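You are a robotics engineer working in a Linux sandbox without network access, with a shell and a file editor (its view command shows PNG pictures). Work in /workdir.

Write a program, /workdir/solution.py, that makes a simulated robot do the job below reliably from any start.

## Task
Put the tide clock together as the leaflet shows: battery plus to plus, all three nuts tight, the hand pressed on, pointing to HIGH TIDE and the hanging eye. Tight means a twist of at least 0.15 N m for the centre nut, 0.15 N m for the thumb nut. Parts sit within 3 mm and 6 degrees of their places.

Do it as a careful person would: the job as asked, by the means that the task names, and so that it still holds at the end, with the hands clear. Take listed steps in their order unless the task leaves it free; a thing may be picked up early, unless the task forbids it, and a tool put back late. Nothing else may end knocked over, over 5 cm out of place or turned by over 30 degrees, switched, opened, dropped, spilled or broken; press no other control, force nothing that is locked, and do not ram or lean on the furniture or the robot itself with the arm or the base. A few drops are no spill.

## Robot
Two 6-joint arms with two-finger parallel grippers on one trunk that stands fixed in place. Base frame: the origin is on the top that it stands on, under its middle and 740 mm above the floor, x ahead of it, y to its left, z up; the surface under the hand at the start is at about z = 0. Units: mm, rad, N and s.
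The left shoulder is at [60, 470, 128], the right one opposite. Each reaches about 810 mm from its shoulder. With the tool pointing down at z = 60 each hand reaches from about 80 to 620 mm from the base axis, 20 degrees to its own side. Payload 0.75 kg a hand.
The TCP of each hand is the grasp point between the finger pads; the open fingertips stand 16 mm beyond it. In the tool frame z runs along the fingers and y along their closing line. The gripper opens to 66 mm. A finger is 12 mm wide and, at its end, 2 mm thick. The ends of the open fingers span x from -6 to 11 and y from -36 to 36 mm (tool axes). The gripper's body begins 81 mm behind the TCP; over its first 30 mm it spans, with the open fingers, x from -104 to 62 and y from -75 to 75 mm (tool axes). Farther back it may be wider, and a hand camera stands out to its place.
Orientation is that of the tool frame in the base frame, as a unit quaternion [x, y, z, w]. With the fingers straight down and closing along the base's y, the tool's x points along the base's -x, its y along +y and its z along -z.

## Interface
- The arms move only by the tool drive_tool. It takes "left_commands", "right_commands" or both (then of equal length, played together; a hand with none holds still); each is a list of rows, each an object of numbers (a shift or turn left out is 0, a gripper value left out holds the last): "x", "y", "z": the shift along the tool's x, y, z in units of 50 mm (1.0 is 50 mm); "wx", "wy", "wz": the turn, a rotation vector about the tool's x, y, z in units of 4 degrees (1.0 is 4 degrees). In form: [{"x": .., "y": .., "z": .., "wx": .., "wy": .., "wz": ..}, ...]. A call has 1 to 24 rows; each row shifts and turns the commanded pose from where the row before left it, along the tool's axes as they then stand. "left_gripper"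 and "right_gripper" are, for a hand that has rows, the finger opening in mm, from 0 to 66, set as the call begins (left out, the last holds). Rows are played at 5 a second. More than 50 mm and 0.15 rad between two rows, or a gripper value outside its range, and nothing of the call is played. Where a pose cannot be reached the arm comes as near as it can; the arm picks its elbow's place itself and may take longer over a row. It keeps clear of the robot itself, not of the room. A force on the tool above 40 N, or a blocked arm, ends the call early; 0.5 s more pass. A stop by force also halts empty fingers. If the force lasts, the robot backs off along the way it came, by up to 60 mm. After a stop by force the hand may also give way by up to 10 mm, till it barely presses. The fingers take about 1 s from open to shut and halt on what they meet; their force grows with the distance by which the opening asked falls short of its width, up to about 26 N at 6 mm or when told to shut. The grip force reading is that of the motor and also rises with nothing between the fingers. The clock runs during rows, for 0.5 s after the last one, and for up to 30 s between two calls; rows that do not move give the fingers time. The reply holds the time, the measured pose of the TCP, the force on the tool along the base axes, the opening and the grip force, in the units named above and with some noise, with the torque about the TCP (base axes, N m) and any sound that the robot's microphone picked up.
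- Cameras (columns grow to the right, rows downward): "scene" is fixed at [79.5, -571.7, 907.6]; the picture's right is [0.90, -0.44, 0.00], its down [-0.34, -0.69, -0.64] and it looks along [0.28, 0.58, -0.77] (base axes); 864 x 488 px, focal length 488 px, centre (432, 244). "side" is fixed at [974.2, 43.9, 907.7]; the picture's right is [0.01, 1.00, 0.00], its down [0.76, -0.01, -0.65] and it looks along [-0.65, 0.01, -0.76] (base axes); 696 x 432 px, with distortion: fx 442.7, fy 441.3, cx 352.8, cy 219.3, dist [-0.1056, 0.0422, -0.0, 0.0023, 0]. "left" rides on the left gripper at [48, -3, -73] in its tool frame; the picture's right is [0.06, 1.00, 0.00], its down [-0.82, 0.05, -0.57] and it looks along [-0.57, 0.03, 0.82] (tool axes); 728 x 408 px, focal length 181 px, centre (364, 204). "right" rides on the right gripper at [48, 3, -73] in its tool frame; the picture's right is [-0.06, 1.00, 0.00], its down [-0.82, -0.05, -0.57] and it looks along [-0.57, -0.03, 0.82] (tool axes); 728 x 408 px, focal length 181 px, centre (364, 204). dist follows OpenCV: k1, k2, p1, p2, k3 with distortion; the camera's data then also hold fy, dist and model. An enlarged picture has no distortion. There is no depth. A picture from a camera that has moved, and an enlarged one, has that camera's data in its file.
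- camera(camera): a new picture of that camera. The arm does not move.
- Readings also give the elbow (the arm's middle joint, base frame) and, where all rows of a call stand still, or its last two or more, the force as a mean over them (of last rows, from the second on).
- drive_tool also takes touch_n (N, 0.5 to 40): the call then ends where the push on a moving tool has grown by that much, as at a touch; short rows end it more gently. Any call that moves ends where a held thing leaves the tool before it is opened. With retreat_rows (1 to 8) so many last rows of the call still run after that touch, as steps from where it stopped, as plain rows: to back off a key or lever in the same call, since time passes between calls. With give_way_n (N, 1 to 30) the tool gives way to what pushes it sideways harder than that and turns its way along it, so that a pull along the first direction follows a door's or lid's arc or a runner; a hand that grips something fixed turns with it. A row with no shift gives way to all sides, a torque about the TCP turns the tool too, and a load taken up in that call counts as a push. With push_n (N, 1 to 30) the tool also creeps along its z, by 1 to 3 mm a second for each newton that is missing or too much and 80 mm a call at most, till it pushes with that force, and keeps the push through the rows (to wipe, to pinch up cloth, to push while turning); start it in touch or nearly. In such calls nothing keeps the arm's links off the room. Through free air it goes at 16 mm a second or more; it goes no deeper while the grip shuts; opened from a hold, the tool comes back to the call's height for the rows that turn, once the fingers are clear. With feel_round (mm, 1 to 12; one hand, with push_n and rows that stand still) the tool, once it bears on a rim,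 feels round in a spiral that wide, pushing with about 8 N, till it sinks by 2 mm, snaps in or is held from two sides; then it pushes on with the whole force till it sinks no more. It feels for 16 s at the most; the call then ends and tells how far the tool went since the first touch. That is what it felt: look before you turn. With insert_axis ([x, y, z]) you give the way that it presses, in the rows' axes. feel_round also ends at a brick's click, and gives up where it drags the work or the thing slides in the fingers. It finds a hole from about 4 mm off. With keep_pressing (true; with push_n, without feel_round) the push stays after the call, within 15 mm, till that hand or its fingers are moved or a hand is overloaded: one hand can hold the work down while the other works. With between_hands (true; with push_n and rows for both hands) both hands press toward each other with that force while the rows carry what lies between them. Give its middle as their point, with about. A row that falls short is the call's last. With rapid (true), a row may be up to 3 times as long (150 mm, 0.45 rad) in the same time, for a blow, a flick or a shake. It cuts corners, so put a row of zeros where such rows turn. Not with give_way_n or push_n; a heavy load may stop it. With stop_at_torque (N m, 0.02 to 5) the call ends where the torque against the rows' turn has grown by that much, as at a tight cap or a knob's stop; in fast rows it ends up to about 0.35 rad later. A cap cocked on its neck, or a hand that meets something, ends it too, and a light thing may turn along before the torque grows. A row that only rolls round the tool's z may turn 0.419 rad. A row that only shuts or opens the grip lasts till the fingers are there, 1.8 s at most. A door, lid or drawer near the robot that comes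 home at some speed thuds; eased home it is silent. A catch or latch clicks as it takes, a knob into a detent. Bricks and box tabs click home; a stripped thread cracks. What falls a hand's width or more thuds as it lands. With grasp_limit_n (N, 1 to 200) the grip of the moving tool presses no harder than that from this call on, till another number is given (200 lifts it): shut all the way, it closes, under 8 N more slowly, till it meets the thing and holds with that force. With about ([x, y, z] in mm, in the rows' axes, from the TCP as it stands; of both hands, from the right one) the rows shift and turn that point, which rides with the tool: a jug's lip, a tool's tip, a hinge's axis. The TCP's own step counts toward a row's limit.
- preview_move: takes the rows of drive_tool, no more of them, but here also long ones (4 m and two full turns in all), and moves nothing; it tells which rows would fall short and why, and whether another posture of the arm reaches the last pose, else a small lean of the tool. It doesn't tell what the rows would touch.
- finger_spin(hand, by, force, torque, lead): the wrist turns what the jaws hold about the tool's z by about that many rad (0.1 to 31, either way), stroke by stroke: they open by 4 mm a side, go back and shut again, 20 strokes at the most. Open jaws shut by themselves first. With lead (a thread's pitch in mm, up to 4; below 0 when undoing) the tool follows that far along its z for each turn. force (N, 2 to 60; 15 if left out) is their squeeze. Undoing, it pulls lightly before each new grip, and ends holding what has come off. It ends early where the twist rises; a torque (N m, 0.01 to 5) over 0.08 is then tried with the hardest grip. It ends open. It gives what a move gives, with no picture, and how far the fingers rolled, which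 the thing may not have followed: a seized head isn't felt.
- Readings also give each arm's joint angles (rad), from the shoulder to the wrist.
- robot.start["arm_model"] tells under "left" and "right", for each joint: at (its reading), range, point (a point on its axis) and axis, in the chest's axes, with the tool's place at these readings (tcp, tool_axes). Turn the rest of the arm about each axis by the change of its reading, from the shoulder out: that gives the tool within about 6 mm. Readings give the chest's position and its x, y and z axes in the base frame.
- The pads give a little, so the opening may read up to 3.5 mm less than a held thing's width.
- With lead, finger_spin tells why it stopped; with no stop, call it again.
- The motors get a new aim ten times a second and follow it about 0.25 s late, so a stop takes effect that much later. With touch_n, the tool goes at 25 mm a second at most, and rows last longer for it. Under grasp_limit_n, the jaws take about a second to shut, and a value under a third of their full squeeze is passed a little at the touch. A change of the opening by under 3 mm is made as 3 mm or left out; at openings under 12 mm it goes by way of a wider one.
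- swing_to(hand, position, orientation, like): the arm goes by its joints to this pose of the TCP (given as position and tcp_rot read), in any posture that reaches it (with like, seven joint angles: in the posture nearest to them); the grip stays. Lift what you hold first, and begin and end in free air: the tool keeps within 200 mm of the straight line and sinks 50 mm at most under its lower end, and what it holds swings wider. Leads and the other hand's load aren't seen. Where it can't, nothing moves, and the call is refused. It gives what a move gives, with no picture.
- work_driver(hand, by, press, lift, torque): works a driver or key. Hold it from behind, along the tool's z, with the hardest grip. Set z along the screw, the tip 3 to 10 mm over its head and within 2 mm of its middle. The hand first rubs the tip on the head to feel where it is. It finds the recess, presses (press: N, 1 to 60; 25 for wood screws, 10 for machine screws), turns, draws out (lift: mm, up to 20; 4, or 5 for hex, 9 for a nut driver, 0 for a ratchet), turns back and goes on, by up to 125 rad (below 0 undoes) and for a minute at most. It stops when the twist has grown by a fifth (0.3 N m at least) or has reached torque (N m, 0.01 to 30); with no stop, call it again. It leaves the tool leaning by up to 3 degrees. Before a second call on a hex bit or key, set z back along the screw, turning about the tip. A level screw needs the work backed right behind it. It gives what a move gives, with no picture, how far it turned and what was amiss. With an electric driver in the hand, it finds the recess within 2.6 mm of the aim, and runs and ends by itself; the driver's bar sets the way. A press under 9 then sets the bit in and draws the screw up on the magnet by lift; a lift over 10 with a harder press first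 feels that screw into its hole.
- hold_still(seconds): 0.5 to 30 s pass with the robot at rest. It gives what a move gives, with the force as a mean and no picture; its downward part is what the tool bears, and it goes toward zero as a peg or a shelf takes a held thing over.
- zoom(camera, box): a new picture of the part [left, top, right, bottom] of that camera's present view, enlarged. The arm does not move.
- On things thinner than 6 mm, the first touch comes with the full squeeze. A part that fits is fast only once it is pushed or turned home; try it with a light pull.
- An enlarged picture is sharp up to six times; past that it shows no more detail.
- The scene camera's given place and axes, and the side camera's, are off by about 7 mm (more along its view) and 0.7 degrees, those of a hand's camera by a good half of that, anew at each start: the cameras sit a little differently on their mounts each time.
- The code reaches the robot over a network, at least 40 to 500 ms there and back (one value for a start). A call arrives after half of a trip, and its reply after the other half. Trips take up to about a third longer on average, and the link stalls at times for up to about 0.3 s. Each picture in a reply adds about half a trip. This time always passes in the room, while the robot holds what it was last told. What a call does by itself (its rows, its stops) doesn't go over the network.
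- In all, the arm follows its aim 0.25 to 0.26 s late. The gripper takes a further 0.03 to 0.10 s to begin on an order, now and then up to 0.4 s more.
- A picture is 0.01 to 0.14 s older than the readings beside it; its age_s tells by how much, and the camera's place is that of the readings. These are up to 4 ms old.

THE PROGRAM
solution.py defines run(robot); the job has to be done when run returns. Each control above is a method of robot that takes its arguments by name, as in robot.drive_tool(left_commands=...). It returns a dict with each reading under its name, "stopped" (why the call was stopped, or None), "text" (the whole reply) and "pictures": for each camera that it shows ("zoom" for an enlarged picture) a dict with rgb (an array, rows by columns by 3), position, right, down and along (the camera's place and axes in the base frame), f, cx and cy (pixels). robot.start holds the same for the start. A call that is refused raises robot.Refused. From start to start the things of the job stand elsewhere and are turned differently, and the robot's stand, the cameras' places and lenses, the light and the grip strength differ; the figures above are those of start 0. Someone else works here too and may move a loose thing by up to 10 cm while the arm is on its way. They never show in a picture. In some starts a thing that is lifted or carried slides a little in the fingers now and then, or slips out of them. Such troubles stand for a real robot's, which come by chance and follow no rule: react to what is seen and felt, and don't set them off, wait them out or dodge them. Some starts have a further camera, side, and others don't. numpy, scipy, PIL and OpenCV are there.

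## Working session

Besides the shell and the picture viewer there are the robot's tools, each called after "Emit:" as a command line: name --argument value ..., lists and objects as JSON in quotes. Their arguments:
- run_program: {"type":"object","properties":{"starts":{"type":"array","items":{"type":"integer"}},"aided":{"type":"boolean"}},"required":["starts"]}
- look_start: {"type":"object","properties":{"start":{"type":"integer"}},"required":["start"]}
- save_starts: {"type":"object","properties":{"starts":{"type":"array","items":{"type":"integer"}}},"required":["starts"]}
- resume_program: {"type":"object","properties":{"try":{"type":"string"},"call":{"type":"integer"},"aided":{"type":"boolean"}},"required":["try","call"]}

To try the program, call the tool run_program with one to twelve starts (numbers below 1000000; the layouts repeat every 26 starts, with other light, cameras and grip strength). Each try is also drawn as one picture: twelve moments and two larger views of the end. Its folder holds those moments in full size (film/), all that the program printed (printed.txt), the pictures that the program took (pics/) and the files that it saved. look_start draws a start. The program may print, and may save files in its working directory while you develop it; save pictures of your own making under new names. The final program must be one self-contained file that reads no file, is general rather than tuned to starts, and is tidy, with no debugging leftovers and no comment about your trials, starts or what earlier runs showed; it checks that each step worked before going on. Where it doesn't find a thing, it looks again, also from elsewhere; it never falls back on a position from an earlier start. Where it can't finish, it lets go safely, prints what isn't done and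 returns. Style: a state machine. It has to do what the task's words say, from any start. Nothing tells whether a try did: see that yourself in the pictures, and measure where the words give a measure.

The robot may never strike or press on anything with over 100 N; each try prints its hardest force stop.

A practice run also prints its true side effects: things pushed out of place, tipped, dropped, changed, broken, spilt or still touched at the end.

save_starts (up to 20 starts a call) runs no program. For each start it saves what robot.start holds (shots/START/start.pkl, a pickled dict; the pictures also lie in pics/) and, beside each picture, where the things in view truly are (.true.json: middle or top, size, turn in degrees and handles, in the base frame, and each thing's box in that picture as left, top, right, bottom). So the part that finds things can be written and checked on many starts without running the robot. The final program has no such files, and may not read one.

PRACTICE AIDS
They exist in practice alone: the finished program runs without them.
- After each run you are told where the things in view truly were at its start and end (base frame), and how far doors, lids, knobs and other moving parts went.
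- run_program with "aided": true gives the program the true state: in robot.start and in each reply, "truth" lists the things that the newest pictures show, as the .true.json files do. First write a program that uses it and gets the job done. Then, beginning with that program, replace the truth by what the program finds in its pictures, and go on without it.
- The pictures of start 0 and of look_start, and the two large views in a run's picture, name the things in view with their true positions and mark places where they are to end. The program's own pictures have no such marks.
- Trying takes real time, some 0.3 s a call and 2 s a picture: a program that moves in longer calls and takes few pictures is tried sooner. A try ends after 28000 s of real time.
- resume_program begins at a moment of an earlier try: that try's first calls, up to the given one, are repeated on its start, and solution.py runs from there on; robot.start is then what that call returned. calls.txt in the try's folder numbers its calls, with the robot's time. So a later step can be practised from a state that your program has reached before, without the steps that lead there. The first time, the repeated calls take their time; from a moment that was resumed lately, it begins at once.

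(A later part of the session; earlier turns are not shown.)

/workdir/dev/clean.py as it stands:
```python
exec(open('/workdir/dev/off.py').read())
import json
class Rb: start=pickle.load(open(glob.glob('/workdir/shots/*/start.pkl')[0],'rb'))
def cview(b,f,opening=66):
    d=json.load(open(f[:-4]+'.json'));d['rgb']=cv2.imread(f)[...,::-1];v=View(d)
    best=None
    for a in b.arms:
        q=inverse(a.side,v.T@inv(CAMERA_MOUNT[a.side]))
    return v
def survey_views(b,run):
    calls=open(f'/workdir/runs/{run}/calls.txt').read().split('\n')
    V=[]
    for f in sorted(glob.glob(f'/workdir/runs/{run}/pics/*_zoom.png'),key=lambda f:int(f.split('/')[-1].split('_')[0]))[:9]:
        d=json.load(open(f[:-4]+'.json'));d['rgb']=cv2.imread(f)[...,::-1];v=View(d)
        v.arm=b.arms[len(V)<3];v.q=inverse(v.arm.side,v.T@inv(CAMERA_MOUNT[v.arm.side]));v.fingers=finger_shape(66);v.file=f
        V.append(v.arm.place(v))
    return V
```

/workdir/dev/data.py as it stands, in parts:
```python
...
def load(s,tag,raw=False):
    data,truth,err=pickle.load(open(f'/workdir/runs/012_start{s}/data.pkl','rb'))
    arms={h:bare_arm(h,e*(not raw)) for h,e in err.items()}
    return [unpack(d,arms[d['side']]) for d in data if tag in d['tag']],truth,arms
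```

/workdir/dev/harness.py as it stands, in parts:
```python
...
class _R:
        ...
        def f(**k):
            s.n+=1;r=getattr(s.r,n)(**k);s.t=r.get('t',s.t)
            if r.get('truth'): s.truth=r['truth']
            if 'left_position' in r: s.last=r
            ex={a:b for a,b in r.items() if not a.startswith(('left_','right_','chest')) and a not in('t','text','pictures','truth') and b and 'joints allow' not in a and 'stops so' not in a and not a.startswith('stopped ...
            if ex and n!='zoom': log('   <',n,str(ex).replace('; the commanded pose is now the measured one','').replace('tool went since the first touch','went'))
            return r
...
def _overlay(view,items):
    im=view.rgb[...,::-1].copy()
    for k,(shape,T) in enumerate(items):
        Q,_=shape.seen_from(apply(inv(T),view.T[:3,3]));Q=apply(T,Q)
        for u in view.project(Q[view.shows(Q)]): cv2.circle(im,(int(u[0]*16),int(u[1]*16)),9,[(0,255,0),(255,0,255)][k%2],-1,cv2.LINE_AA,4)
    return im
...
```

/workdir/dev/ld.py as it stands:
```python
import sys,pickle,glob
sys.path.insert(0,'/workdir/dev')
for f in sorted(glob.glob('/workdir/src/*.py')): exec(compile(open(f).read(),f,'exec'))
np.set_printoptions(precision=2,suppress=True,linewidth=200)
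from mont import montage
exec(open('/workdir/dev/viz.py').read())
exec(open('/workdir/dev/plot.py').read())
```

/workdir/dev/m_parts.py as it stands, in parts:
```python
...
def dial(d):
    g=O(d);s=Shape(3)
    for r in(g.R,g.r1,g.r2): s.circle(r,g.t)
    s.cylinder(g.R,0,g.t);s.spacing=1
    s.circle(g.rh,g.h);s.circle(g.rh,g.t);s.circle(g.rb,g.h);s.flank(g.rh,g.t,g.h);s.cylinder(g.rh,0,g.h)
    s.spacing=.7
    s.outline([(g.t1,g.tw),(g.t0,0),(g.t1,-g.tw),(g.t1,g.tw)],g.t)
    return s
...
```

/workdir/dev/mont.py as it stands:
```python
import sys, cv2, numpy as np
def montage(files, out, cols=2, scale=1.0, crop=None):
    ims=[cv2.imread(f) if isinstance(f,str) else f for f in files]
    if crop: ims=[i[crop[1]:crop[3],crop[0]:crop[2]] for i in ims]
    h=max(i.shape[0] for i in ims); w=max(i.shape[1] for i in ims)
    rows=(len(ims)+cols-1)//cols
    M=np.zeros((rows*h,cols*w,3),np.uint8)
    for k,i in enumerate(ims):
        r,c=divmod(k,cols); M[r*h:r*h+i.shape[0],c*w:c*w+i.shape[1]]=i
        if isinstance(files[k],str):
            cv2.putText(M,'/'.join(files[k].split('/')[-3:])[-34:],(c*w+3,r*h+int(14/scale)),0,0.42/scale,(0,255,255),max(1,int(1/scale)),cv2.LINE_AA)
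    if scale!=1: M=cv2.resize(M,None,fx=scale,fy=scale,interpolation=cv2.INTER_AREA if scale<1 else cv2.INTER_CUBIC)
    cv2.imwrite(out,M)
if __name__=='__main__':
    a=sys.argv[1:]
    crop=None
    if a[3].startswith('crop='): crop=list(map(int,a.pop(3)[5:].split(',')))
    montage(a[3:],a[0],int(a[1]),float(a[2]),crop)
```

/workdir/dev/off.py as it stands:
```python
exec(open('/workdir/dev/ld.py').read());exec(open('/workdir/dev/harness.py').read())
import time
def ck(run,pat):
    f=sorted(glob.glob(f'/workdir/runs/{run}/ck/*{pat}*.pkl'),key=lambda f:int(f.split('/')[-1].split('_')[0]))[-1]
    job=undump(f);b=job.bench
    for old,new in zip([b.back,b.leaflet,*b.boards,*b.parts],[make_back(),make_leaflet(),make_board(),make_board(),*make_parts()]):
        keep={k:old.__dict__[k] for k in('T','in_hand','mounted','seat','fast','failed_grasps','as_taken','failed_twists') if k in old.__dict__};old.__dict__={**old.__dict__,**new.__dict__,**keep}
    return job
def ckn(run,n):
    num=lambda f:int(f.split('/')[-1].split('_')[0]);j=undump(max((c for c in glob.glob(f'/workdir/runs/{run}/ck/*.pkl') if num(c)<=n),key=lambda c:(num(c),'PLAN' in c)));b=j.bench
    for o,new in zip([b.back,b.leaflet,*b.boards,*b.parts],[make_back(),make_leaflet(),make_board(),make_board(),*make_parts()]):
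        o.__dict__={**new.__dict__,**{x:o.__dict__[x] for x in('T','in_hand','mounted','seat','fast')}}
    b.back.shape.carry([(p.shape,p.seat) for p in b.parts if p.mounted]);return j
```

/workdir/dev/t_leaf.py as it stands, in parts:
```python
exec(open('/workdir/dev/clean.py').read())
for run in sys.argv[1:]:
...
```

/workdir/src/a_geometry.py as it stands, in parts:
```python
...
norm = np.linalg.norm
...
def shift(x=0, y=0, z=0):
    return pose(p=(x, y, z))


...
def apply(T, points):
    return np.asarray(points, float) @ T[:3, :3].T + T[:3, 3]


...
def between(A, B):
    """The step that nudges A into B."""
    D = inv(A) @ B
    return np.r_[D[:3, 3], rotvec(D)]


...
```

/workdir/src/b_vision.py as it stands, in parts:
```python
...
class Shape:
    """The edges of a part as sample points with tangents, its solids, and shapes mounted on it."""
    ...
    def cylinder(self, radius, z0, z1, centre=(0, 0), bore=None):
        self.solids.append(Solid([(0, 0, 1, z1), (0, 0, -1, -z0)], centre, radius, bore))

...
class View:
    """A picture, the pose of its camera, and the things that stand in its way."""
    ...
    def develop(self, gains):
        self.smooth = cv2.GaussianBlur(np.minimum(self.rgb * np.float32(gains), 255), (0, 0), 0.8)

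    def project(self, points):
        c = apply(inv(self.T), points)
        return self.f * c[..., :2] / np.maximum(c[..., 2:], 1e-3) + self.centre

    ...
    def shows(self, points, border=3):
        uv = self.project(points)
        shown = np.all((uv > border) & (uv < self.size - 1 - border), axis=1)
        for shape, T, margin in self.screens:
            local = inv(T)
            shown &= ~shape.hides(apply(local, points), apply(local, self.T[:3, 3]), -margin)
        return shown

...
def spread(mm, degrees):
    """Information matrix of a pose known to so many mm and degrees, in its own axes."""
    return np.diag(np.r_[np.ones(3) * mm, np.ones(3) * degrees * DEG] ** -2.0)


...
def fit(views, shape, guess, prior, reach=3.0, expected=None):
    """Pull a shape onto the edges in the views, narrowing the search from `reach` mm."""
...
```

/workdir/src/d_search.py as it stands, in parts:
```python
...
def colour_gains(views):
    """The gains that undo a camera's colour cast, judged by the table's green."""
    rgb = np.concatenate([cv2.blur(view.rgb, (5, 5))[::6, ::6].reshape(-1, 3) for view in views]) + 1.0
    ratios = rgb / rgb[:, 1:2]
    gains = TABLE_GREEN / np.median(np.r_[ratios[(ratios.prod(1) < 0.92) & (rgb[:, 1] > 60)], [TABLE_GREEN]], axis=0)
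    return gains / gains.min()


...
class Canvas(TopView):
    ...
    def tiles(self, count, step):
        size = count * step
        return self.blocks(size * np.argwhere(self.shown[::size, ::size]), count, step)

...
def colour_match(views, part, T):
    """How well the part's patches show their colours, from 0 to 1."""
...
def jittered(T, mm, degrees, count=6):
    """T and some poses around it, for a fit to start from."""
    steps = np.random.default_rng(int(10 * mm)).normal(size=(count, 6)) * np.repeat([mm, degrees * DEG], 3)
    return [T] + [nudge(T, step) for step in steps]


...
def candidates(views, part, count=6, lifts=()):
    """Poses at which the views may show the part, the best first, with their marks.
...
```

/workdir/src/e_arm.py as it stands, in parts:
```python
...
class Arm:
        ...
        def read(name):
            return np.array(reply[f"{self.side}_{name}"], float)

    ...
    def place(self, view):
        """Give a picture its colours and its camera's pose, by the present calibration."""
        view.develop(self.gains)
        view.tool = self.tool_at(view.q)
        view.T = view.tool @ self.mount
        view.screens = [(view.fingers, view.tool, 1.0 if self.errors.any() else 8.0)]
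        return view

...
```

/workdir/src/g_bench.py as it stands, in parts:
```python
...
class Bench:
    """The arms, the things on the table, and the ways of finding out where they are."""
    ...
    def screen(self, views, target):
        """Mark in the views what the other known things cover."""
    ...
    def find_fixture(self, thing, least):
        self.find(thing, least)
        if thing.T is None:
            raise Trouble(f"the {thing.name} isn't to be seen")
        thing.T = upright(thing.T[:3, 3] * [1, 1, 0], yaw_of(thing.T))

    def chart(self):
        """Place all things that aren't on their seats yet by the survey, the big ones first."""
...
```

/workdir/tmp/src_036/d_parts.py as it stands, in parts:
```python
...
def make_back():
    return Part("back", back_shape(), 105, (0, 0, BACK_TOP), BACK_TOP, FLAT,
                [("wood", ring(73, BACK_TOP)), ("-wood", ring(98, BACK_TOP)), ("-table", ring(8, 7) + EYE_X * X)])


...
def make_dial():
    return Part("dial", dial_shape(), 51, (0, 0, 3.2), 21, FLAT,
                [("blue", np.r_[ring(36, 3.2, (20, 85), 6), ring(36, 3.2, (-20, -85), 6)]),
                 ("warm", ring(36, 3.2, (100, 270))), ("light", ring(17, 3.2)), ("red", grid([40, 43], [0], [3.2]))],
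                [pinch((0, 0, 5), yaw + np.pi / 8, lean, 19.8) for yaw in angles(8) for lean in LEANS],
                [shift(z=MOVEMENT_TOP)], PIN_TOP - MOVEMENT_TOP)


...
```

```bash
cd /workdir; ls runs/036_start17 runs/030_start135; cat runs/036_start17/printed.txt; ls runs/036_start17/pics | grep -v zoom; cat dev/data.py | head -30; cat dev/t_all.py; cat dev/t_why.py
```

```text
runs/030_start135:
calls.txt
ck
d
film
film.png
o
out.txt
pics
printed.txt
solution.py
v

runs/036_start17:
calls.txt
film
film.png
pics
printed.txt
solution.py
LOCATE: the centre nut isn't to be seen
The tide clock is put together.
000_left.json
000_left.png
000_right.json
000_right.png
000_scene.json
000_scene.png
000_side.json
000_side.png
exec(open('/workdir/dev/ld.py').read())
def bare_arm(h,e):
    a=Arm.__new__(Arm);a.side=h;a.set_errors(e);a.obstacles=[];a.held=None;return a
def unpack(d,a):
    v=View(dict(rgb=cv2.imdecode(d['png'],1),right=X,down=Y,along=Z,position=0*Z,f=d['f'],cx=d['centre'][0]+.5,cy=d['centre'][1]+.5))
    v.q=d['q'];v.tool=a.tool_at(v.q);v.T=v.tool@a.mount;v.screens=[(finger_shape(d.get('opening',66)),v.tool,1. if a.errors.any() else 8.)];v.tag=d['tag'];v.side=d['side'];v.truth=d.get('truth');return v
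def load(s,tag,raw=False):
    data,truth,err=pickle.load(open(f'/workdir/runs/012_start{s}/data.pkl','rb'))
    arms={h:bare_arm(h,e*(not raw)) for h,e in err.items()}
    return [unpack(d,arms[d['side']]) for d in data if tag in d['tag']],truth,arms
# replay logged inspections through Bench.inspect: t_all.py k n runs...
exec(open('/workdir/dev/off.py').read())
import re
k,N=int(sys.argv[1]),int(sys.argv[2]);num=lambda f:int(f.split('/')[-1].split('_')[0]);todo=[];marks=[]
hook(None,'close_fit',lambda r,*a:marks.append(round(float(r[0]),2)))
for run in sorted(r for p in sys.argv[3:] for r in glob.glob(f'/workdir/runs/{p}*')):
    off=np.zeros(2);files=glob.glob(run+'/d/*_insp.pkl')
    for l in open(run+'/out.txt'):
        m=re.match(r'\[(\d+) \d+\] inspect ([a-z ]+?) (None|\[.*?\]) marks (\[.*?\]) (\[\[.*?\]\]|\[\])',l)
        if not m: continue
        n,name,res,tr=int(m[1]),m[2],None if m[3]=='None' else np.array(m[3][1:-1].split(),float),np.array(eval(m[5]))
        if not len(tr): continue
        if name=='back' and res is not None: off=res[:2]+8.5*np.array([np.cos(res[3]*DEG),np.sin(res[3]*DEG)])-tr[0][:2]
        todo.append((run,n,min(files,key=lambda f:abs(num(f)+2-n)),[np.r_[t[:2]+off,t[2]] for t in tr],m[4]))
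np.random.default_rng(0).shuffle(todo)
for run,n,f,tr,old in todo[k::2][:N]:
    V,name,g,T=undump(f);j=undump(max((c for c in glob.glob(run+'/ck/*_LOCATE*.pkl') if num(c)<n),key=lambda c:(num(c),'BACK' in c)));b=j.bench
    for o,new in zip([b.back,b.leaflet,*b.boards,*b.parts],[make_back(),make_leaflet(),make_board(),make_board(),*make_parts()]):
        o.__dict__={**new.__dict__,**{x:o.__dict__[x] for x in('T','in_hand','mounted','seat','fast')}}
    b.back.shape.carry([(p.shape,p.seat) for p in b.parts if p.mounted])
    p=b.back if name=='back' else j.part
    if p.name!=name: continue
    it=iter(V);b.peer=lambda *a:next(it);marks.clear();t=time.time();U=b.inspect(p,g)
    there=any(all(v.shows(c[None],border=60)[0] for v in V) for c in tr) or name=='back'
    d=None if U is None else min(norm((apply(U,p.face)-c)[:2]) for c in tr)
    tag='MISS' if U is None and there else 'none' if U is None else 'FALSE' if d>22 else 'new' if T is None else 'DIFF' if norm(U[:3,3]-T[:3,3])>.7 or U[:3,2]@T[:3,2]<np.cos(.05) else 'ok'
    print(tag,run[14:],n,name,marks,'was',old,'%.1fs'%(time.time()-t),*((P(U),P(T)) if tag in('DIFF','FALSE','new') else ()),flush=True)
exec(open('/workdir/dev/off.py').read())
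ims=[]
for a in sys.argv[2:]:
    s,n=a.split(':');run=f'/workdir/runs/{sys.argv[1]}_start{s}';num=lambda f:int(f.split('/')[-1].split('_')[0])
    V,name,g,T=undump(min(glob.glob(run+'/d/*_insp.pkl'),key=lambda f:abs(num(f)+1-int(n))))
    job=undump(max((f for f in glob.glob(run+'/ck/*.pkl') if num(f)<int(n)),key=num));b=job.bench
    new={p.name:p for p in make_parts()};p=make_back() if name=='back' else new[name]
    if name=='back': p.shape.carry([(new[q.name].shape,q.seat) for q in b.parts if q.mounted])
    t=time.time();m,U=close_fit(V,p,g);f=fit(V,p.shape,U,spread(.1,.1),.5)
    facing=sum(len(p.shape.seen_from(apply(inv(U),v.T[:3,3]))[0]) for v in V)
    print(a,name,'guess',P(g),'fit',P(U),'merit %.2f share %.2f n %d bal %.2f vis %.2f col %.2f'%(m,f.share,f.count,f.balance,f.count/max(f.share,.01)/facing,colour_match(V,p,U)),'each',[round(fit([v],p.shape,U,spread(.5,1),1).share,2) for v in V],'poss',b.possible(p,U),f'{time.time()-t:.1f}s')
    ims.append(np.hstack([_overlay(v,[(p.shape,U)])[:,140:590] for v in V]))
cv2.imwrite('/workdir/tmp/m.png',np.vstack([cv2.resize(i,(900,408)) for i in ims]))
```

```bash
cd /workdir; cat > dev/t_cn.py <<'E'
exec(open('/workdir/dev/clean.py').read())
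rows=[]
for run in sys.argv[1:]:
    b=Bench(Rb);b.views=V=survey_views(b,run)
    for a in b.arms: a.gains=colour_gains([v for v in V if v.arm is a])
    for v in V: v.arm.place(v)
    b.find_fixture(b.leaflet,.5);b.find_fixture(b.back,.25);b.chart()
    p=b.centre_nut;print(run,[P(n.T) for n in b.parts if n.is_nut])
    c=candidates(b.screen(V,p),p,12);tiles=[]
    for m,T in (c*6)[:6]:
        s=apply(T,p.face);vs=sorted([v for v in V if v.shows(s[None])[0]],key=lambda v:norm(v.T[:3,3]-s)) or V
        col=[]
        for v in (vs*2)[:2]:
            u=v.project(s);t=cv2.resize(cv2.getRectSubPix(v.smooth.astype(np.uint8),(60,60),tuple(map(float,u)))[...,::-1],(110,110),interpolation=cv2.INTER_CUBIC).copy()
            cv2.putText(t,f'{m:.2f} c{colour_match([v],p,T):.2f}',(2,12),0,.42,(0,255,255));cv2.putText(t,f'{s[0]:.0f},{s[1]:.0f}',(2,105),0,.42,(0,255,255));col.append(t)
        tiles.append(np.hstack(col+[np.zeros((110,6,3),np.uint8)]))
    rows.append(np.hstack(tiles))
cv2.imwrite('tmp/m.png',np.vstack(rows))
E
python3 dev/t_cn.py 036_start17 036_start21 030_start135
```

```text
036_start17 [array([367.2 , -46.87,   5.52, 136.2 ,  20.98]), array([ 142.63, -151.36,    3.84,  175.28,   19.69]), array([ 203.46, -209.39,    7.99,   -0.07,    2.92])]
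036_start21 [array([ 218.64, -113.71,    6.01,   91.02,   21.9 ]), array([ 277.36, -232.04,    5.69,  179.84,   29.15]), array([ 235.64, -255.38,    6.27,   -4.09,    4.04])]
030_start135 [array([ 270.55,  312.94,    7.53, -179.2 ,   49.45]), array([450.1 ,  45.65,   3.93, 143.68,  20.54]), array([455.72,  18.42,   2.36,  -4.31,   1.63])]
```

View /workdir/tmp/m.png

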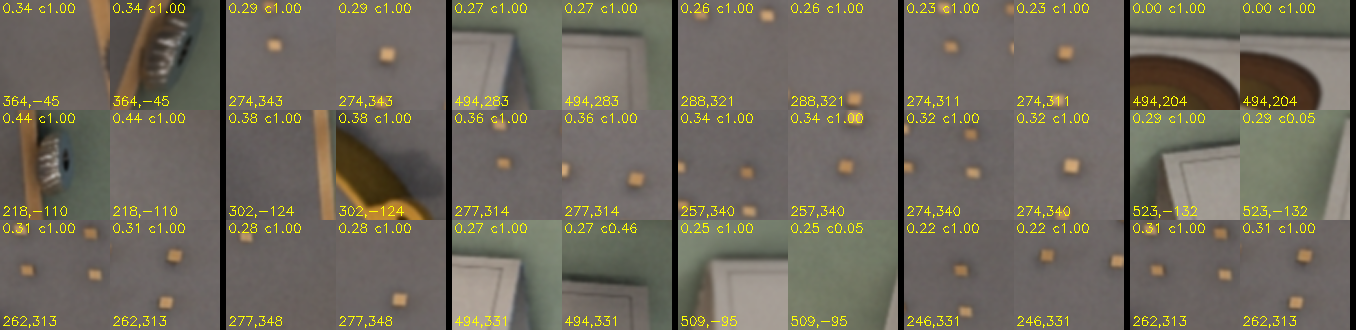

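```bash
cd /workdir; cat > dev/surv.py <<'E'
exec(open('/workdir/dev/off.py').read())
import re
num=lambda f:int(f.split('/')[-1].split('_')[0])
def surveys():
    S={}
    for run in sorted(glob.glob('/workdir/runs/0[2-9]*')):
        cks=sorted(glob.glob(run+'/ck/*CHOOSE_.pkl'),key=num)
        if not cks: continue
        tr={}
        for l in open(run+'/out.txt'):
            m=re.match(r'\[(\d+) \d+\] inspect ([a-z ]+?) (\[.*?\]) marks',l)
            if m:
                p=np.array(m[3][1:-1].split(),float)
                if m[2]=='thumb nut':
                    if p[2]<25: tr.setdefault(m[2],[]).append(p)
                else: tr.setdefault(m[2],[p])
        if 'centre nut' in tr: S[int(run.split('start')[1])]=(run.split('/')[-1],num(cks[0]),tr)
    return S
def bench_of(run,n,bal=1):
    b=ckn(run,n).bench
    for a in b.arms: a.gains=colour_gains([v for v in b.views if v.arm.side==a.side]) if bal else np.ones(3)
    for v in b.views: v.arm=b.arms[v.arm.side=='right'];v.arm.place(v)
    return b
E
cat > dev/t_cn2.py <<'E'
exec(open('/workdir/dev/surv.py').read())
S=surveys();k=int(sys.argv[1])
for s in sorted(S)[k::2]:
    run,n,tr=S[s];out=[]
    for bal in (0,1):
        b=bench_of(run,n,bal);p=b.centre_nut
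        c=candidates(b.screen(b.views,p),p,12)
        out.append(','.join(f"{m:.2f}{'C'*bool(norm(T[:2,3]-tr['centre nut'][0][:2])<15)}" for m,T in c[:4]))
    print(s,s%26,tr['centre nut'][0].round(),*out,flush=True)
E
(python3 dev/t_cn2.py 0 > tmp/a.txt 2>&1 &  python3 dev/t_cn2.py 1 > tmp/b.txt 2>&1; wait); cat tmp/a.txt tmp/b.txt | sort -k2,2n -k1,1n
```

```text
26 0 [361. -54.   8.  48.   0.] 0.88C,0.41,0.37,0.31 0.89C,0.37,0.34,0.32
78 0 [361. -54.   8.  -4.   0.] 0.91C,0.42,0.25,0.24 0.92C,0.63,0.24,0.24
104 0 [361. -54.   8. 140.   0.] 0.89C,0.26,0.24,0.22 0.89C,0.28,0.24,0.22
130 0 [360. -53.   8. -93.   0.] 0.84C,0.28,0.25,0.21 0.84C,0.28,0.24,0.22
27 1 [ 50. -72.  -1.  96.   0.] 0.89C,0.50,0.38,0.37 0.89C,0.50,0.39,0.36
53 1 [  49.  -72.   -0. -130.    0.] 0.94C,0.37,0.35,0.35 0.91C,0.40,0.35,0.33
79 1 [ 49. -73.  -1. 173.   0.] 0.97C,0.38,0.38,0.38 0.92C,0.38,0.38,0.37
105 1 [ 50. -73.   1.   6.   0.] 0.94C,0.37,0.28,0.26 0.94C,0.47,0.37,0.28
131 1 [ 50. -73.   0.  -2.   0.] 0.91C,0.42,0.33,0.32 0.90C,0.41,0.33,0.32
28 2 [ 290.  -43.    8. -173.    0.] 0.90C,0.26,0.23,0.19 0.90C,0.27,0.23,0.19
80 2 [289. -42.   8. 137.   0.] 0.92C,0.29,0.26,0.23 0.92C,0.29,0.26,0.23
106 2 [ 290.  -42.    9. -180.    0.] 0.94C,0.38,0.34,0.33 0.94C,0.38,0.36,0.36
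132 2 [290. -42.   8. 133.   0.] 0.90C,0.32,0.30 0.90C,0.35,0.33,0.27
29 3 [328.   9.  -0.  13.   0.] 0.89C,0.31,0.25,0.23 0.90C,0.32,0.25,0.24
55 3 [ 328.    8.    0. -135.    0.] 0.99C,0.30,0.25,0.22 0.99C,0.29,0.25,0.18
81 3 [329.   8.   0.  -1.   0.] 0.94C,0.24,0.23,0.18 0.95C,0.24,0.23,0.18
107 3 [327.   8.   1.  43.   0.] 0.88C,0.24,0.20,0.19 0.88C,0.24,0.20,0.19
133 3 [328.   9.   0.   8.   0.] 0.99C,0.38,0.34,0.27 0.98C,0.38,0.35,0.28
30 4 [329. -29.   7.  95.  49.] 0.89C,0.23,0.20,0.19 0.82C,0.21,0.19,0.18
56 4 [330. -29.   6.  92.  49.] 0.92C,0.25,0.19,0.17 0.92C,0.25,0.19,0.18
108 4 [330. -28.   6.  92.  49.] 0.89C,0.29,0.26,0.19 0.91C,0.29,0.26,0.19
134 4 [330. -28.   6.  96.  48.] 0.76C,0.31,0.17,0.16 0.81C,0.32,0.18,0.16
31 5 [ 193.  -56.    6. -175.   46.] 0.66C,0.51,0.30,0.27 0.65C,0.51,0.30,0.27
57 5 [ 191.  -54.    6. -174.   46.] 0.47C,0.28,0.23,0.11 0.48C,0.28,0.22,0.17
83 5 [ 192.  -56.    7. -145.   46.] 0.75C,0.34,0.26,0.17 0.76C,0.34,0.26,0.17
109 5 [ 192.  -56.    6. -174.   46.] 0.73C,0.29,0.29,0.29 0.73C,0.30,0.28,0.26
135 5 [ 192.  -55.    6. -180.   46.] 0.73C,0.31,0.29,0.27 0.66C,0.30,0.28,0.27
32 6 [141. -34.   1. 179.   0.] 0.92C,0.29,0.23,0.22 0.91C,0.31,0.24,0.20
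58 6 [141. -35.   1.  -0.   0.] 0.90C,0.21,0.21,0.19 0.90C,0.21,0.21,0.20
84 6 [140. -34.  -0.   2.   0.] 0.92C,0.36,0.30,0.29 0.92C,0.37,0.31,0.29
110 6 [141. -35.   0.  39.   0.] 0.90C,0.27,0.23,0.22 0.90C,0.28,0.24,0.23
136 6 [141. -34.   0.   5.   0.] 0.90C,0.33,0.31,0.24 0.91C,0.32,0.32,0.24
33 7 [286. -30.   8.   2.   0.] 0.88C,0.29,0.28,0.22 0.88C,0.28,0.28,0.22
59 7 [287. -31.   8.  88.   0.] 0.99C,0.39,0.36,0.33 0.99C,0.36,0.33,0.33
85 7 [287. -30.   8.  -2.   0.] 0.99C,0.29,0.23,0.19 0.96C,0.28,0.23,0.19
111 7 [ 286.  -30.    8. -130.    0.] 0.95C,0.26,0.24,0.19 0.95C,0.26,0.24,0.19
137 7 [286. -31.   8.   1.   0.] 0.97C,0.29,0.24,0.23 0.97C,0.29,0.24,0.23
34 8 [145.   5.  -0.  49.   0.] 0.96C,0.61,0.37,0.36 0.97C,0.65,0.38,0.37
60 8 [144.   6.  -0. 179.   0.] 0.97C,0.60,0.25,0.22 0.97C,0.58,0.24,0.22
86 8 [ 144.    5.   -0. -135.    0.] 0.91C,0.43,0.25,0.23 0.91C,0.25,0.23,0.20
112 8 [ 145.    5.   -1. -135.    0.] 0.97C,0.59,0.22,0.17 0.97C,0.58,0.23,0.17
138 8 [145.   5.  -1.   3.   0.] 0.91C,0.59,0.35,0.29 0.91C,0.60,0.35,0.30
35 9 [292. -81.   8.  -2.   0.] 0.98C,0.37,0.33,0.30 0.98C,0.37,0.33,0.30
61 9 [292. -81.   8.  92.   0.] 0.83C,0.36,0.28,0.27 0.83C,0.28,0.27,0.23
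87 9 [292. -82.   8.  -4.   0.] 0.94C,0.48,0.38,0.28 0.94C,0.47,0.37,0.30
113 9 [292. -80.   8. 140.   0.] 0.86C,0.31,0.31,0.31 0.86C,0.33,0.32,0.32
139 9 [293. -81.   8. -50.   0.] 0.93C,0.32,0.29,0.28 0.95C,0.32,0.31,0.25
36 10 [294. -72.   8. -75.   0.] 0.95C,0.44,0.30,0.22 0.94C,0.61,0.30,0.23
62 10 [292. -72.   8.  83.   0.] 0.90C,0.20,0.18,0.17 0.90C,0.25,0.20,0.17
88 10 [293. -72.   8. 106.   0.] 0.90C,0.39,0.37 0.90C,0.40,0.37
114 10 [292. -72.   8. 140.   0.] 0.91C,0.32,0.27,0.25 0.89C,0.32,0.27,0.26
140 10 [ 292.  -72.    8. -179.    0.] 0.92C,0.34,0.32,0.32 0.92C,0.35,0.34,0.33
37 11 [157.  -4.   0.  92.   0.] 0.89C,0.34,0.29,0.26 0.89C,0.34,0.29,0.28
89 11 [158.  -5.   1.  -2.   0.] 0.93C,0.27,0.27,0.22 0.93C,0.27,0.22,0.14
141 11 [157.  -6.   0.  47.   0.] 0.93C,0.31,0.28,0.24 0.93C,0.31,0.29,0.24
64 12 [112.  37.   1.  89.   0.] 0.99C,0.36,0.30,0.27 0.99C,0.36,0.31,0.28
116 12 [111.  37.  -0. -44.   0.] 0.87C,0.17,0.15,0.15 0.88C,0.46,0.19,0.17
```

```bash
cd /workdir; cat runs/036_start21/printed.txt | uniq -c; ls runs/036_start21/film; wc -l runs/036_start21/calls.txt; ls runs/036_start21/pics/*_zoom.png | wc -l; python3 dev/mont.py tmp/m.png 3 0.7 $(ls runs/036_start21/pics/*_zoom.png | sort -t/ -k4,4n | tail -6)
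```

```text
      1 ALIGN: the left arm was stopped: stopped in row 12 (left hand): the held thing left the tool; the commanded pose is now the measured one
      1 ALIGN: the right hand met something
      1 RECOVER: the right arm was stopped: stopped in row 6 (right hand): the held thing left the tool; the commanded pose is now the measured one
      1 PICK: the left hand met something
      1 CARRY: the left arm was stopped: stopped in row 8 (left hand): the held thing left the tool; the commanded pose is now the measured one
      1 CARRY: the left arm was stopped: stopped in row 4 (left hand): the arm was blocked; the commanded pose is now the measured one
      1 LOCATE_BACK: the left arm was stopped: stopped in row 4 (left hand): the arm was blocked; the commanded pose is now the measured one
      1 CARRY: the rim isn't to be seen in the fingers
      1 ALIGN: the back has moved
      1 PICK: the right arm was stopped: stopped in row 8 (right hand): the held thing left the tool; the commanded pose is now the measured one
     13 ALIGN: the back has moved
      1 The tide clock is put together.
00_0s.png
01_60s.png
02_159s.png
03_284s.png
04_470s.png
05_917s.png
06_1132s.png
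07_1586s.png
08_1998s.png
09_2498s.png
10_3504s.png
11_3713s.png
1360 runs/036_start21/calls.txt
367
```

View /workdir/tmp/m.png

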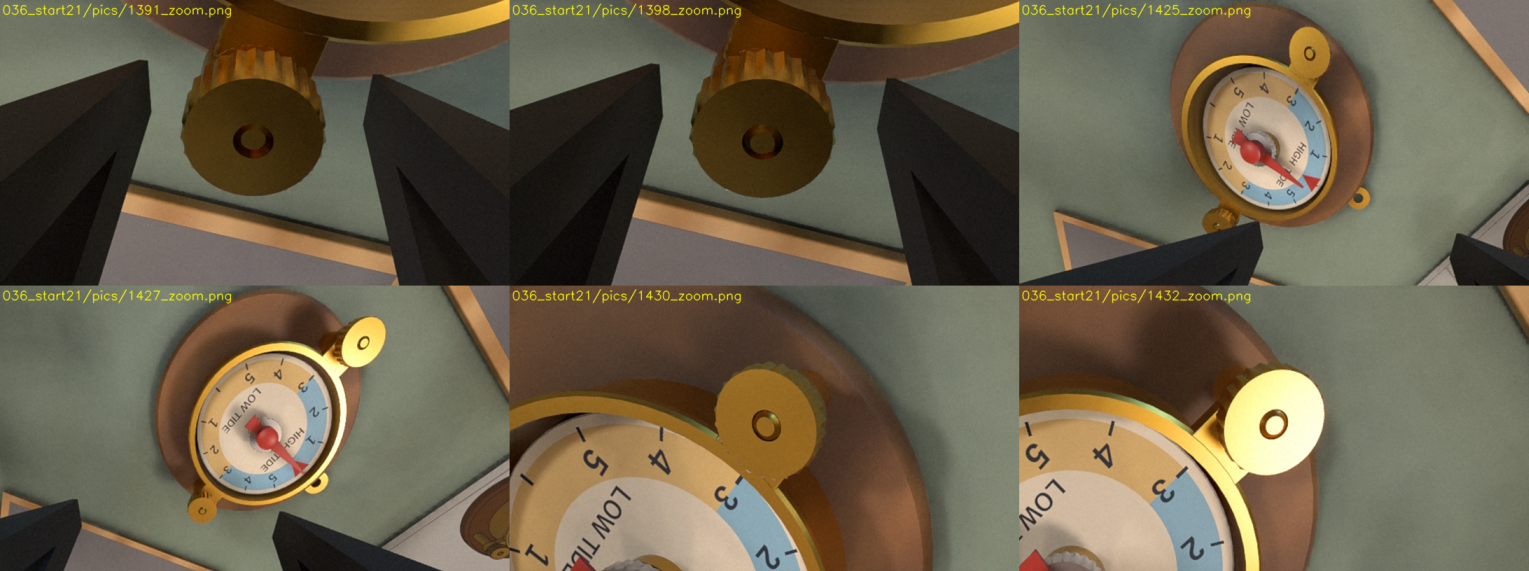

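```bash
cd /workdir; ls runs/036_start21/pics/*_zoom.png | sed 's/.*\///;s/_.*//' | sort -n | tr '\n' ' '; echo; grep -n swing runs/036_start21/calls.txt | tr '\n' ';'
```

```text
007 009 011 019 023 025 028 030 034 040 041 043 047 049 052 056 059 063 067 071 075 076 078 081 083 085 088 090 092 095 097 101 103 106 115 117 118 129 130 136 137 148 150 153 155 157 159 162 173 175 176 185 186 189 196 198 200 203 206 208 210 216 219 220 223 224 228 231 233 236 237 247 249 252 254 268 270 272 274 279 281 283 285 287 290 292 294 296 298 301 303 305 307 309 312 315 317 319 324 326 328 331 333 339 341 345 364 366 368 378 381 382 393 394 398 403 411 418 422 425 428 432 439 441 443 445 459 461 463 465 467 469 473 507 510 512 514 516 518 520 522 524 532 535 536 544 545 548 551 552 562 563 566 567 576 578 580 582 585 587 589 595 598 599 608 609 621 623 626 628 630 642 644 647 649 651 659 661 662 664 666 671 673 676 678 680 687 689 690 692 694 702 704 707 709 711 713 715 728 730 732 738 741 742 748 749 756 762 764 766 768 772 774 776 795 797 799 807 810 811 818 819 823 825 829 830 835 836 840 843 851 856 861 869 876 886 914 916 919 921 925 939 941 943 945 949 962 964 967 969 972 974 976 990 992 995 997 1000 1020 1022 1025 1049 1051 1053 1064 1067 1068 1075 1076 1080 1082 1085 1086 1092 1093 1097 1099 1103 1104 1108 1109 1121 1123 1125 1131 1133 1134 1139 1140 1144 1146 1149 1150 1156 1157 1162 1164 1167 1168 1172 1173 1186 1188 1190 1198 1200 1201 1209 1210 1214 1216 1220 1221 1224 1225 1229 1231 1234 1235 1238 1239 1251 1253 1255 1266 1268 1269 1274 1275 1279 1281 1285 1286 1290 1291 1295 1297 1300 1301 1307 1308 1320 1322 1324 1332 1334 1335 1340 1341 1345 1347 1351 1352 1355 1356 1359 1365 1373 1378 1381 1388 1391 1398 1425 1427 1430 1432 
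1:1 1.0 s swing_to;3:3 3.3 s swing_to;209:209 486.8 s swing_to;238:238 563.6 s swing_to;562:562 1374.2 s swing_to;564:564 1379.5 s swing_to;612:612 1551.0 s swing_to;639:639 1657.2 s swing_to;642:642 1661.5 s swing_to;710:710 1852.0 s swing_to;921:921 2417.8 s swing_to;923:923 2421.7 s swing_to;
```

```bash
cd /workdir; python3 dev/mont.py tmp/m.png 4 0.52 $(for n in 587 598 608 609 621 623 628 630 642 647 649 651 659 661 662 666 676 678 680 687 689 690 692 702 704 709 713 728; do echo runs/036_start21/pics/${n}_zoom.png; done)
```

```text
(no output)
```

View /workdir/tmp/m.png

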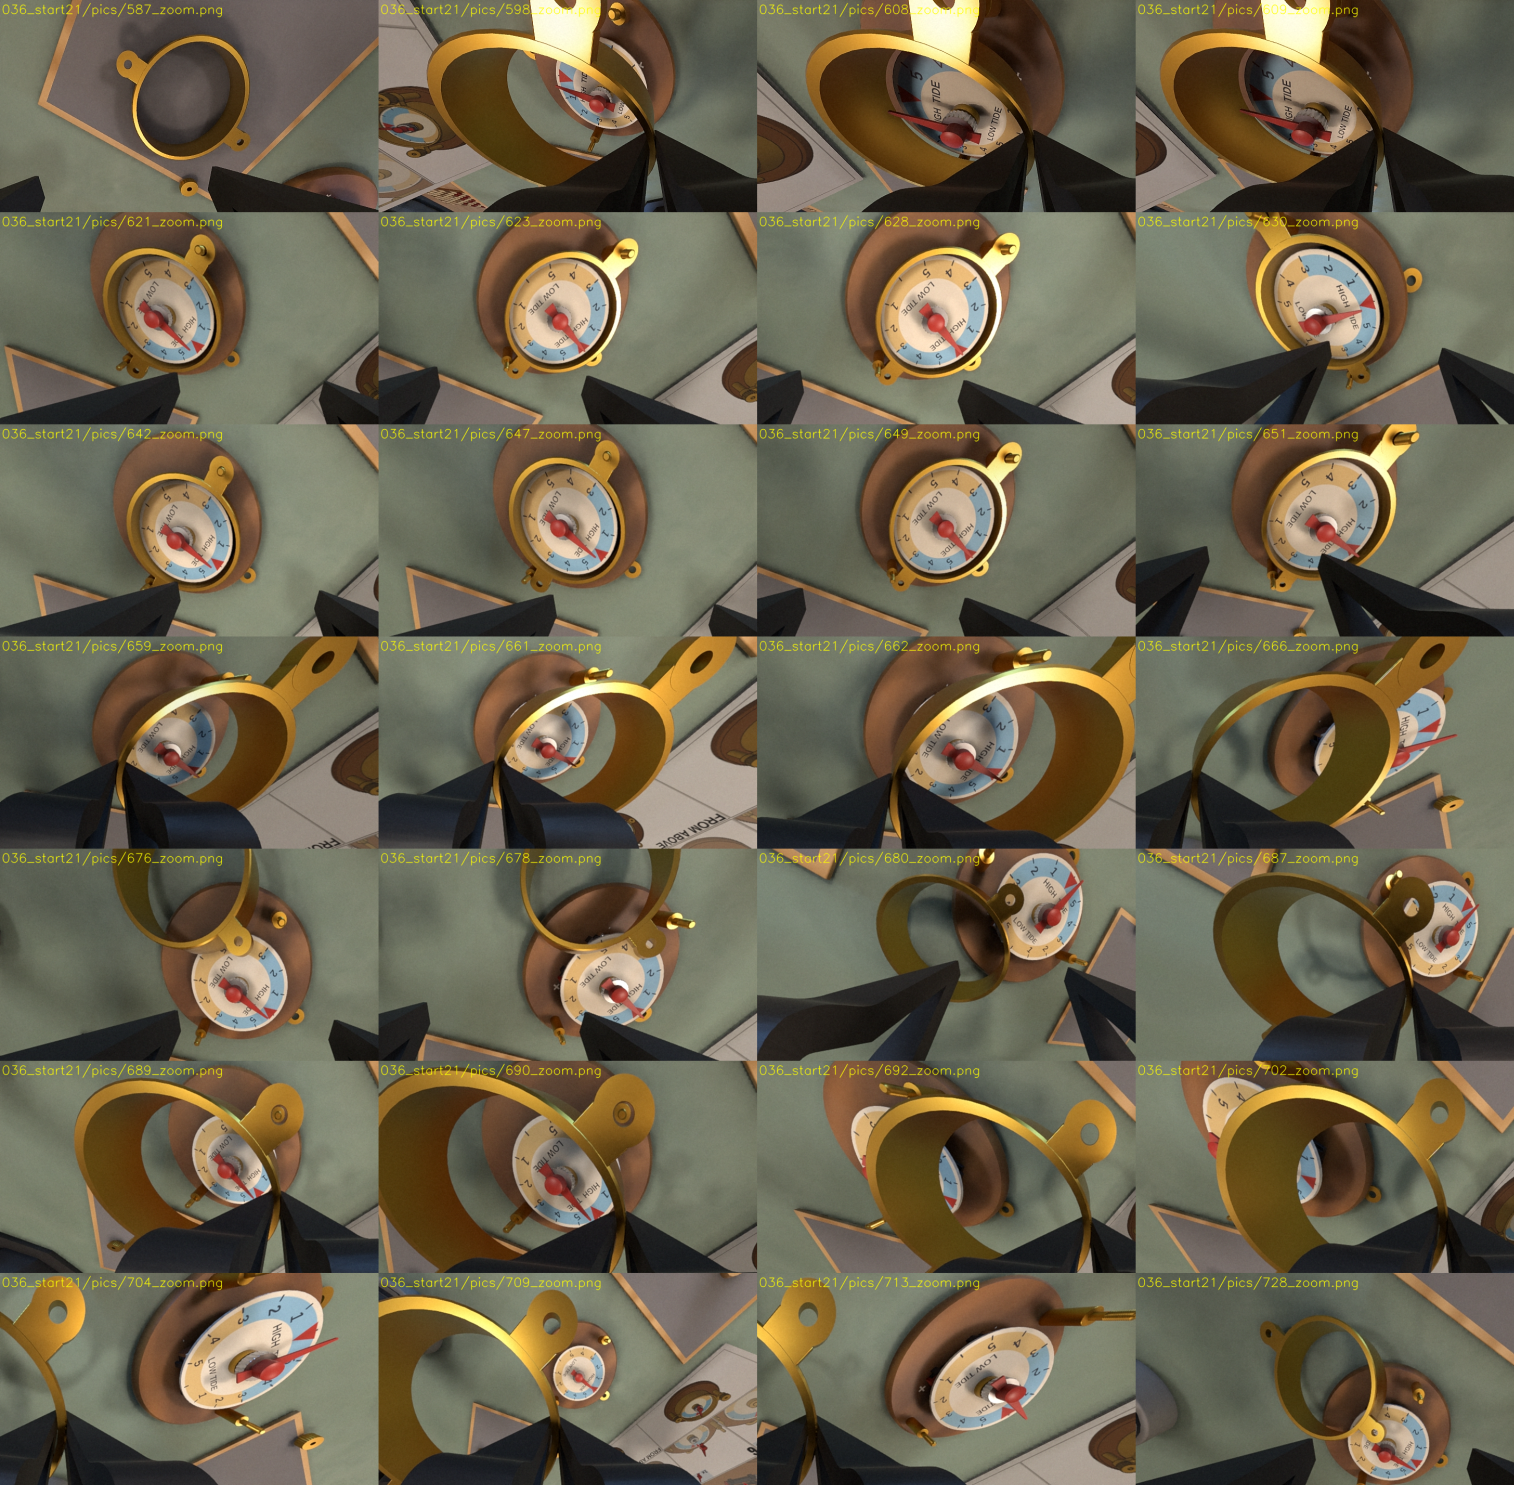

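```bash
cd /workdir; cat > dev/t_21.py <<'E'
exec(open('/workdir/dev/clean.py').read())
b=Bench(Rb);ims=[]
for n in sys.argv[1:]:
    f=f'/workdir/runs/036_start21/pics/{n}_zoom.png'
    d=json.load(open(f[:-4]+'.json'));d['rgb']=cv2.imread(f)[...,::-1];v=View(d);v.develop(np.ones(3))
    back=make_back();dial=make_dial();dial.level=41
    c=candidates([v],dial,2);Td=c[0][1]
    for _ in range(2): Td=max((fit([v],dial.shape,T,spread(30,20),3) for T in jittered(Td,2,3,8)),key=lambda f:f.count).T
    cover=Shape(3);cover.cylinder(54,0,3.2);v.screens=[(cover,Td,1)]
    G=Td@shift(z=-38)
    for mm,dg in((4,5),(2,2),(1,1)):
        fb=max((fit([v],back.shape,T,spread(30,20),5) for T in jittered(G,mm,dg,14)),key=lambda f:f.count);G=fb.T
    v.screens=[]
    print(n,round(fb.share,2),fb.count,between(G@shift(z=38),Td)*D6)
    ims.append(cv2.resize(_overlay(v,[(back.shape,G),(dial.shape,Td)]),(728,408))[:,120:620])
ims+=[0*ims[0]]*(-len(ims)%3)
cv2.imwrite('tmp/m.png',np.vstack([np.hstack(ims[i:i+3]) for i in range(0,len(ims),3)]))
E
python3 dev/t_21.py 510 512 621 623 642 647 649 676 678 728 1425 1427
```

```text
510 0.84 336 [ 0.29 -0.05 -0.08 -0.16  0.02 -0.36]
512 0.83 243 [ 0.34 -0.08 -0.08  0.1  -0.11 -0.31]
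621 0.38 148 [-2.32 -8.64  0.49 10.13 -2.22  6.8 ]
623 0.34 136 [-5.6   0.41  4.72  3.12 -3.43  8.23]
642 0.41 157 [ 8.79 -0.42  6.14 -0.43  2.64  2.53]
647 0.39 147 [ 2.84 -6.61 16.98  8.89 -2.09 -2.32]
649 0.36 143 [-4.34  0.34  5.55  4.43 -0.79  8.15]
676 0.4 159 [-7.37 -1.9   6.78  7.55 -4.61  9.5 ]
678 0.77 268 [ 5.55 -0.43  2.12 -0.17 -6.65 -1.16]
728 0.81 251 [ 3.29 -0.3   1.79  0.08 -6.61  0.28]
1425 0.47 183 [ 1.9  -0.13  0.91  0.51 -5.69  7.08]
1427 0.53 211 [ 1.37 -0.09  0.88 -0.3  -6.52  0.23]
```

```bash
cd /workdir; cat dev/drops2.py; cat lg.sh
```

```text
def EXPERIMENT(job):
    rng=np.random.default_rng(int(abs(_H['r'].start['left_position'][0])*10)+1);P_={'battery':.3,'movement':.15,'dial':.1,'rim':.15,'hand':.4}
    todo={id(p):rng.choice(['rise','rise','mid','mid','align'] if p.is_nut else ['rise','mid']) for p in job.bench.parts if rng.random()<P_.get(p.name,.3)}
    def drop(j):
        k=todo.pop(id(j.part));a=j.arm;w=a.opening;log('INJECT',j.part.name,k,P(a.tool@j.part.in_hand));a.grip(w+6);a.grip(0);raise Trouble(f'injected drop {j.part.name} {k}')
    def at_carry(j):
        k=todo.get(id(j.part));a=j.arm
        if k=='rise': a.hover(a.tool,-rng.uniform(0,35));drop(j)
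        if k=='mid':
            route=a.route(a.tool_at(a.raised(j.over_seat(j.part.entry),HOVER)));path=[q+LIFT for x,y in zip([a.q,*route],route) for q in a.steps(x,y,42,.13)]
            a.move(a.steps(a.aim,path[0],42,.13)+path[1:max(2,int(len(path)*rng.uniform(.2,.8)))]);drop(j)
    def at_align(j):
        if todo.get(id(j.part))=='align': j.arm.hover(j.over_seat(j.part.entry),rng.uniform(8,25));drop(j)
    hook(Job,'carry',None,at_carry);hook(Job,'align',None,at_align)
STOP=lambda job:_H['r'].t>3000 or job.visits[State.RECOVER,job.part]>5
#!/bin/bash
# lg.sh run pattern [from [to]]
grep -E "$2" /workdir/runs/$1/out.txt | sed 's/  */ /g; s/\[ /[/g; s/ \]/]/g' | awk -F'[][ ]' -v a=${3:-0} -v b=${4:-99999} '$2+0>=a && $2+0<=b || $1!=""' | cut -c1-${W:-220}
```

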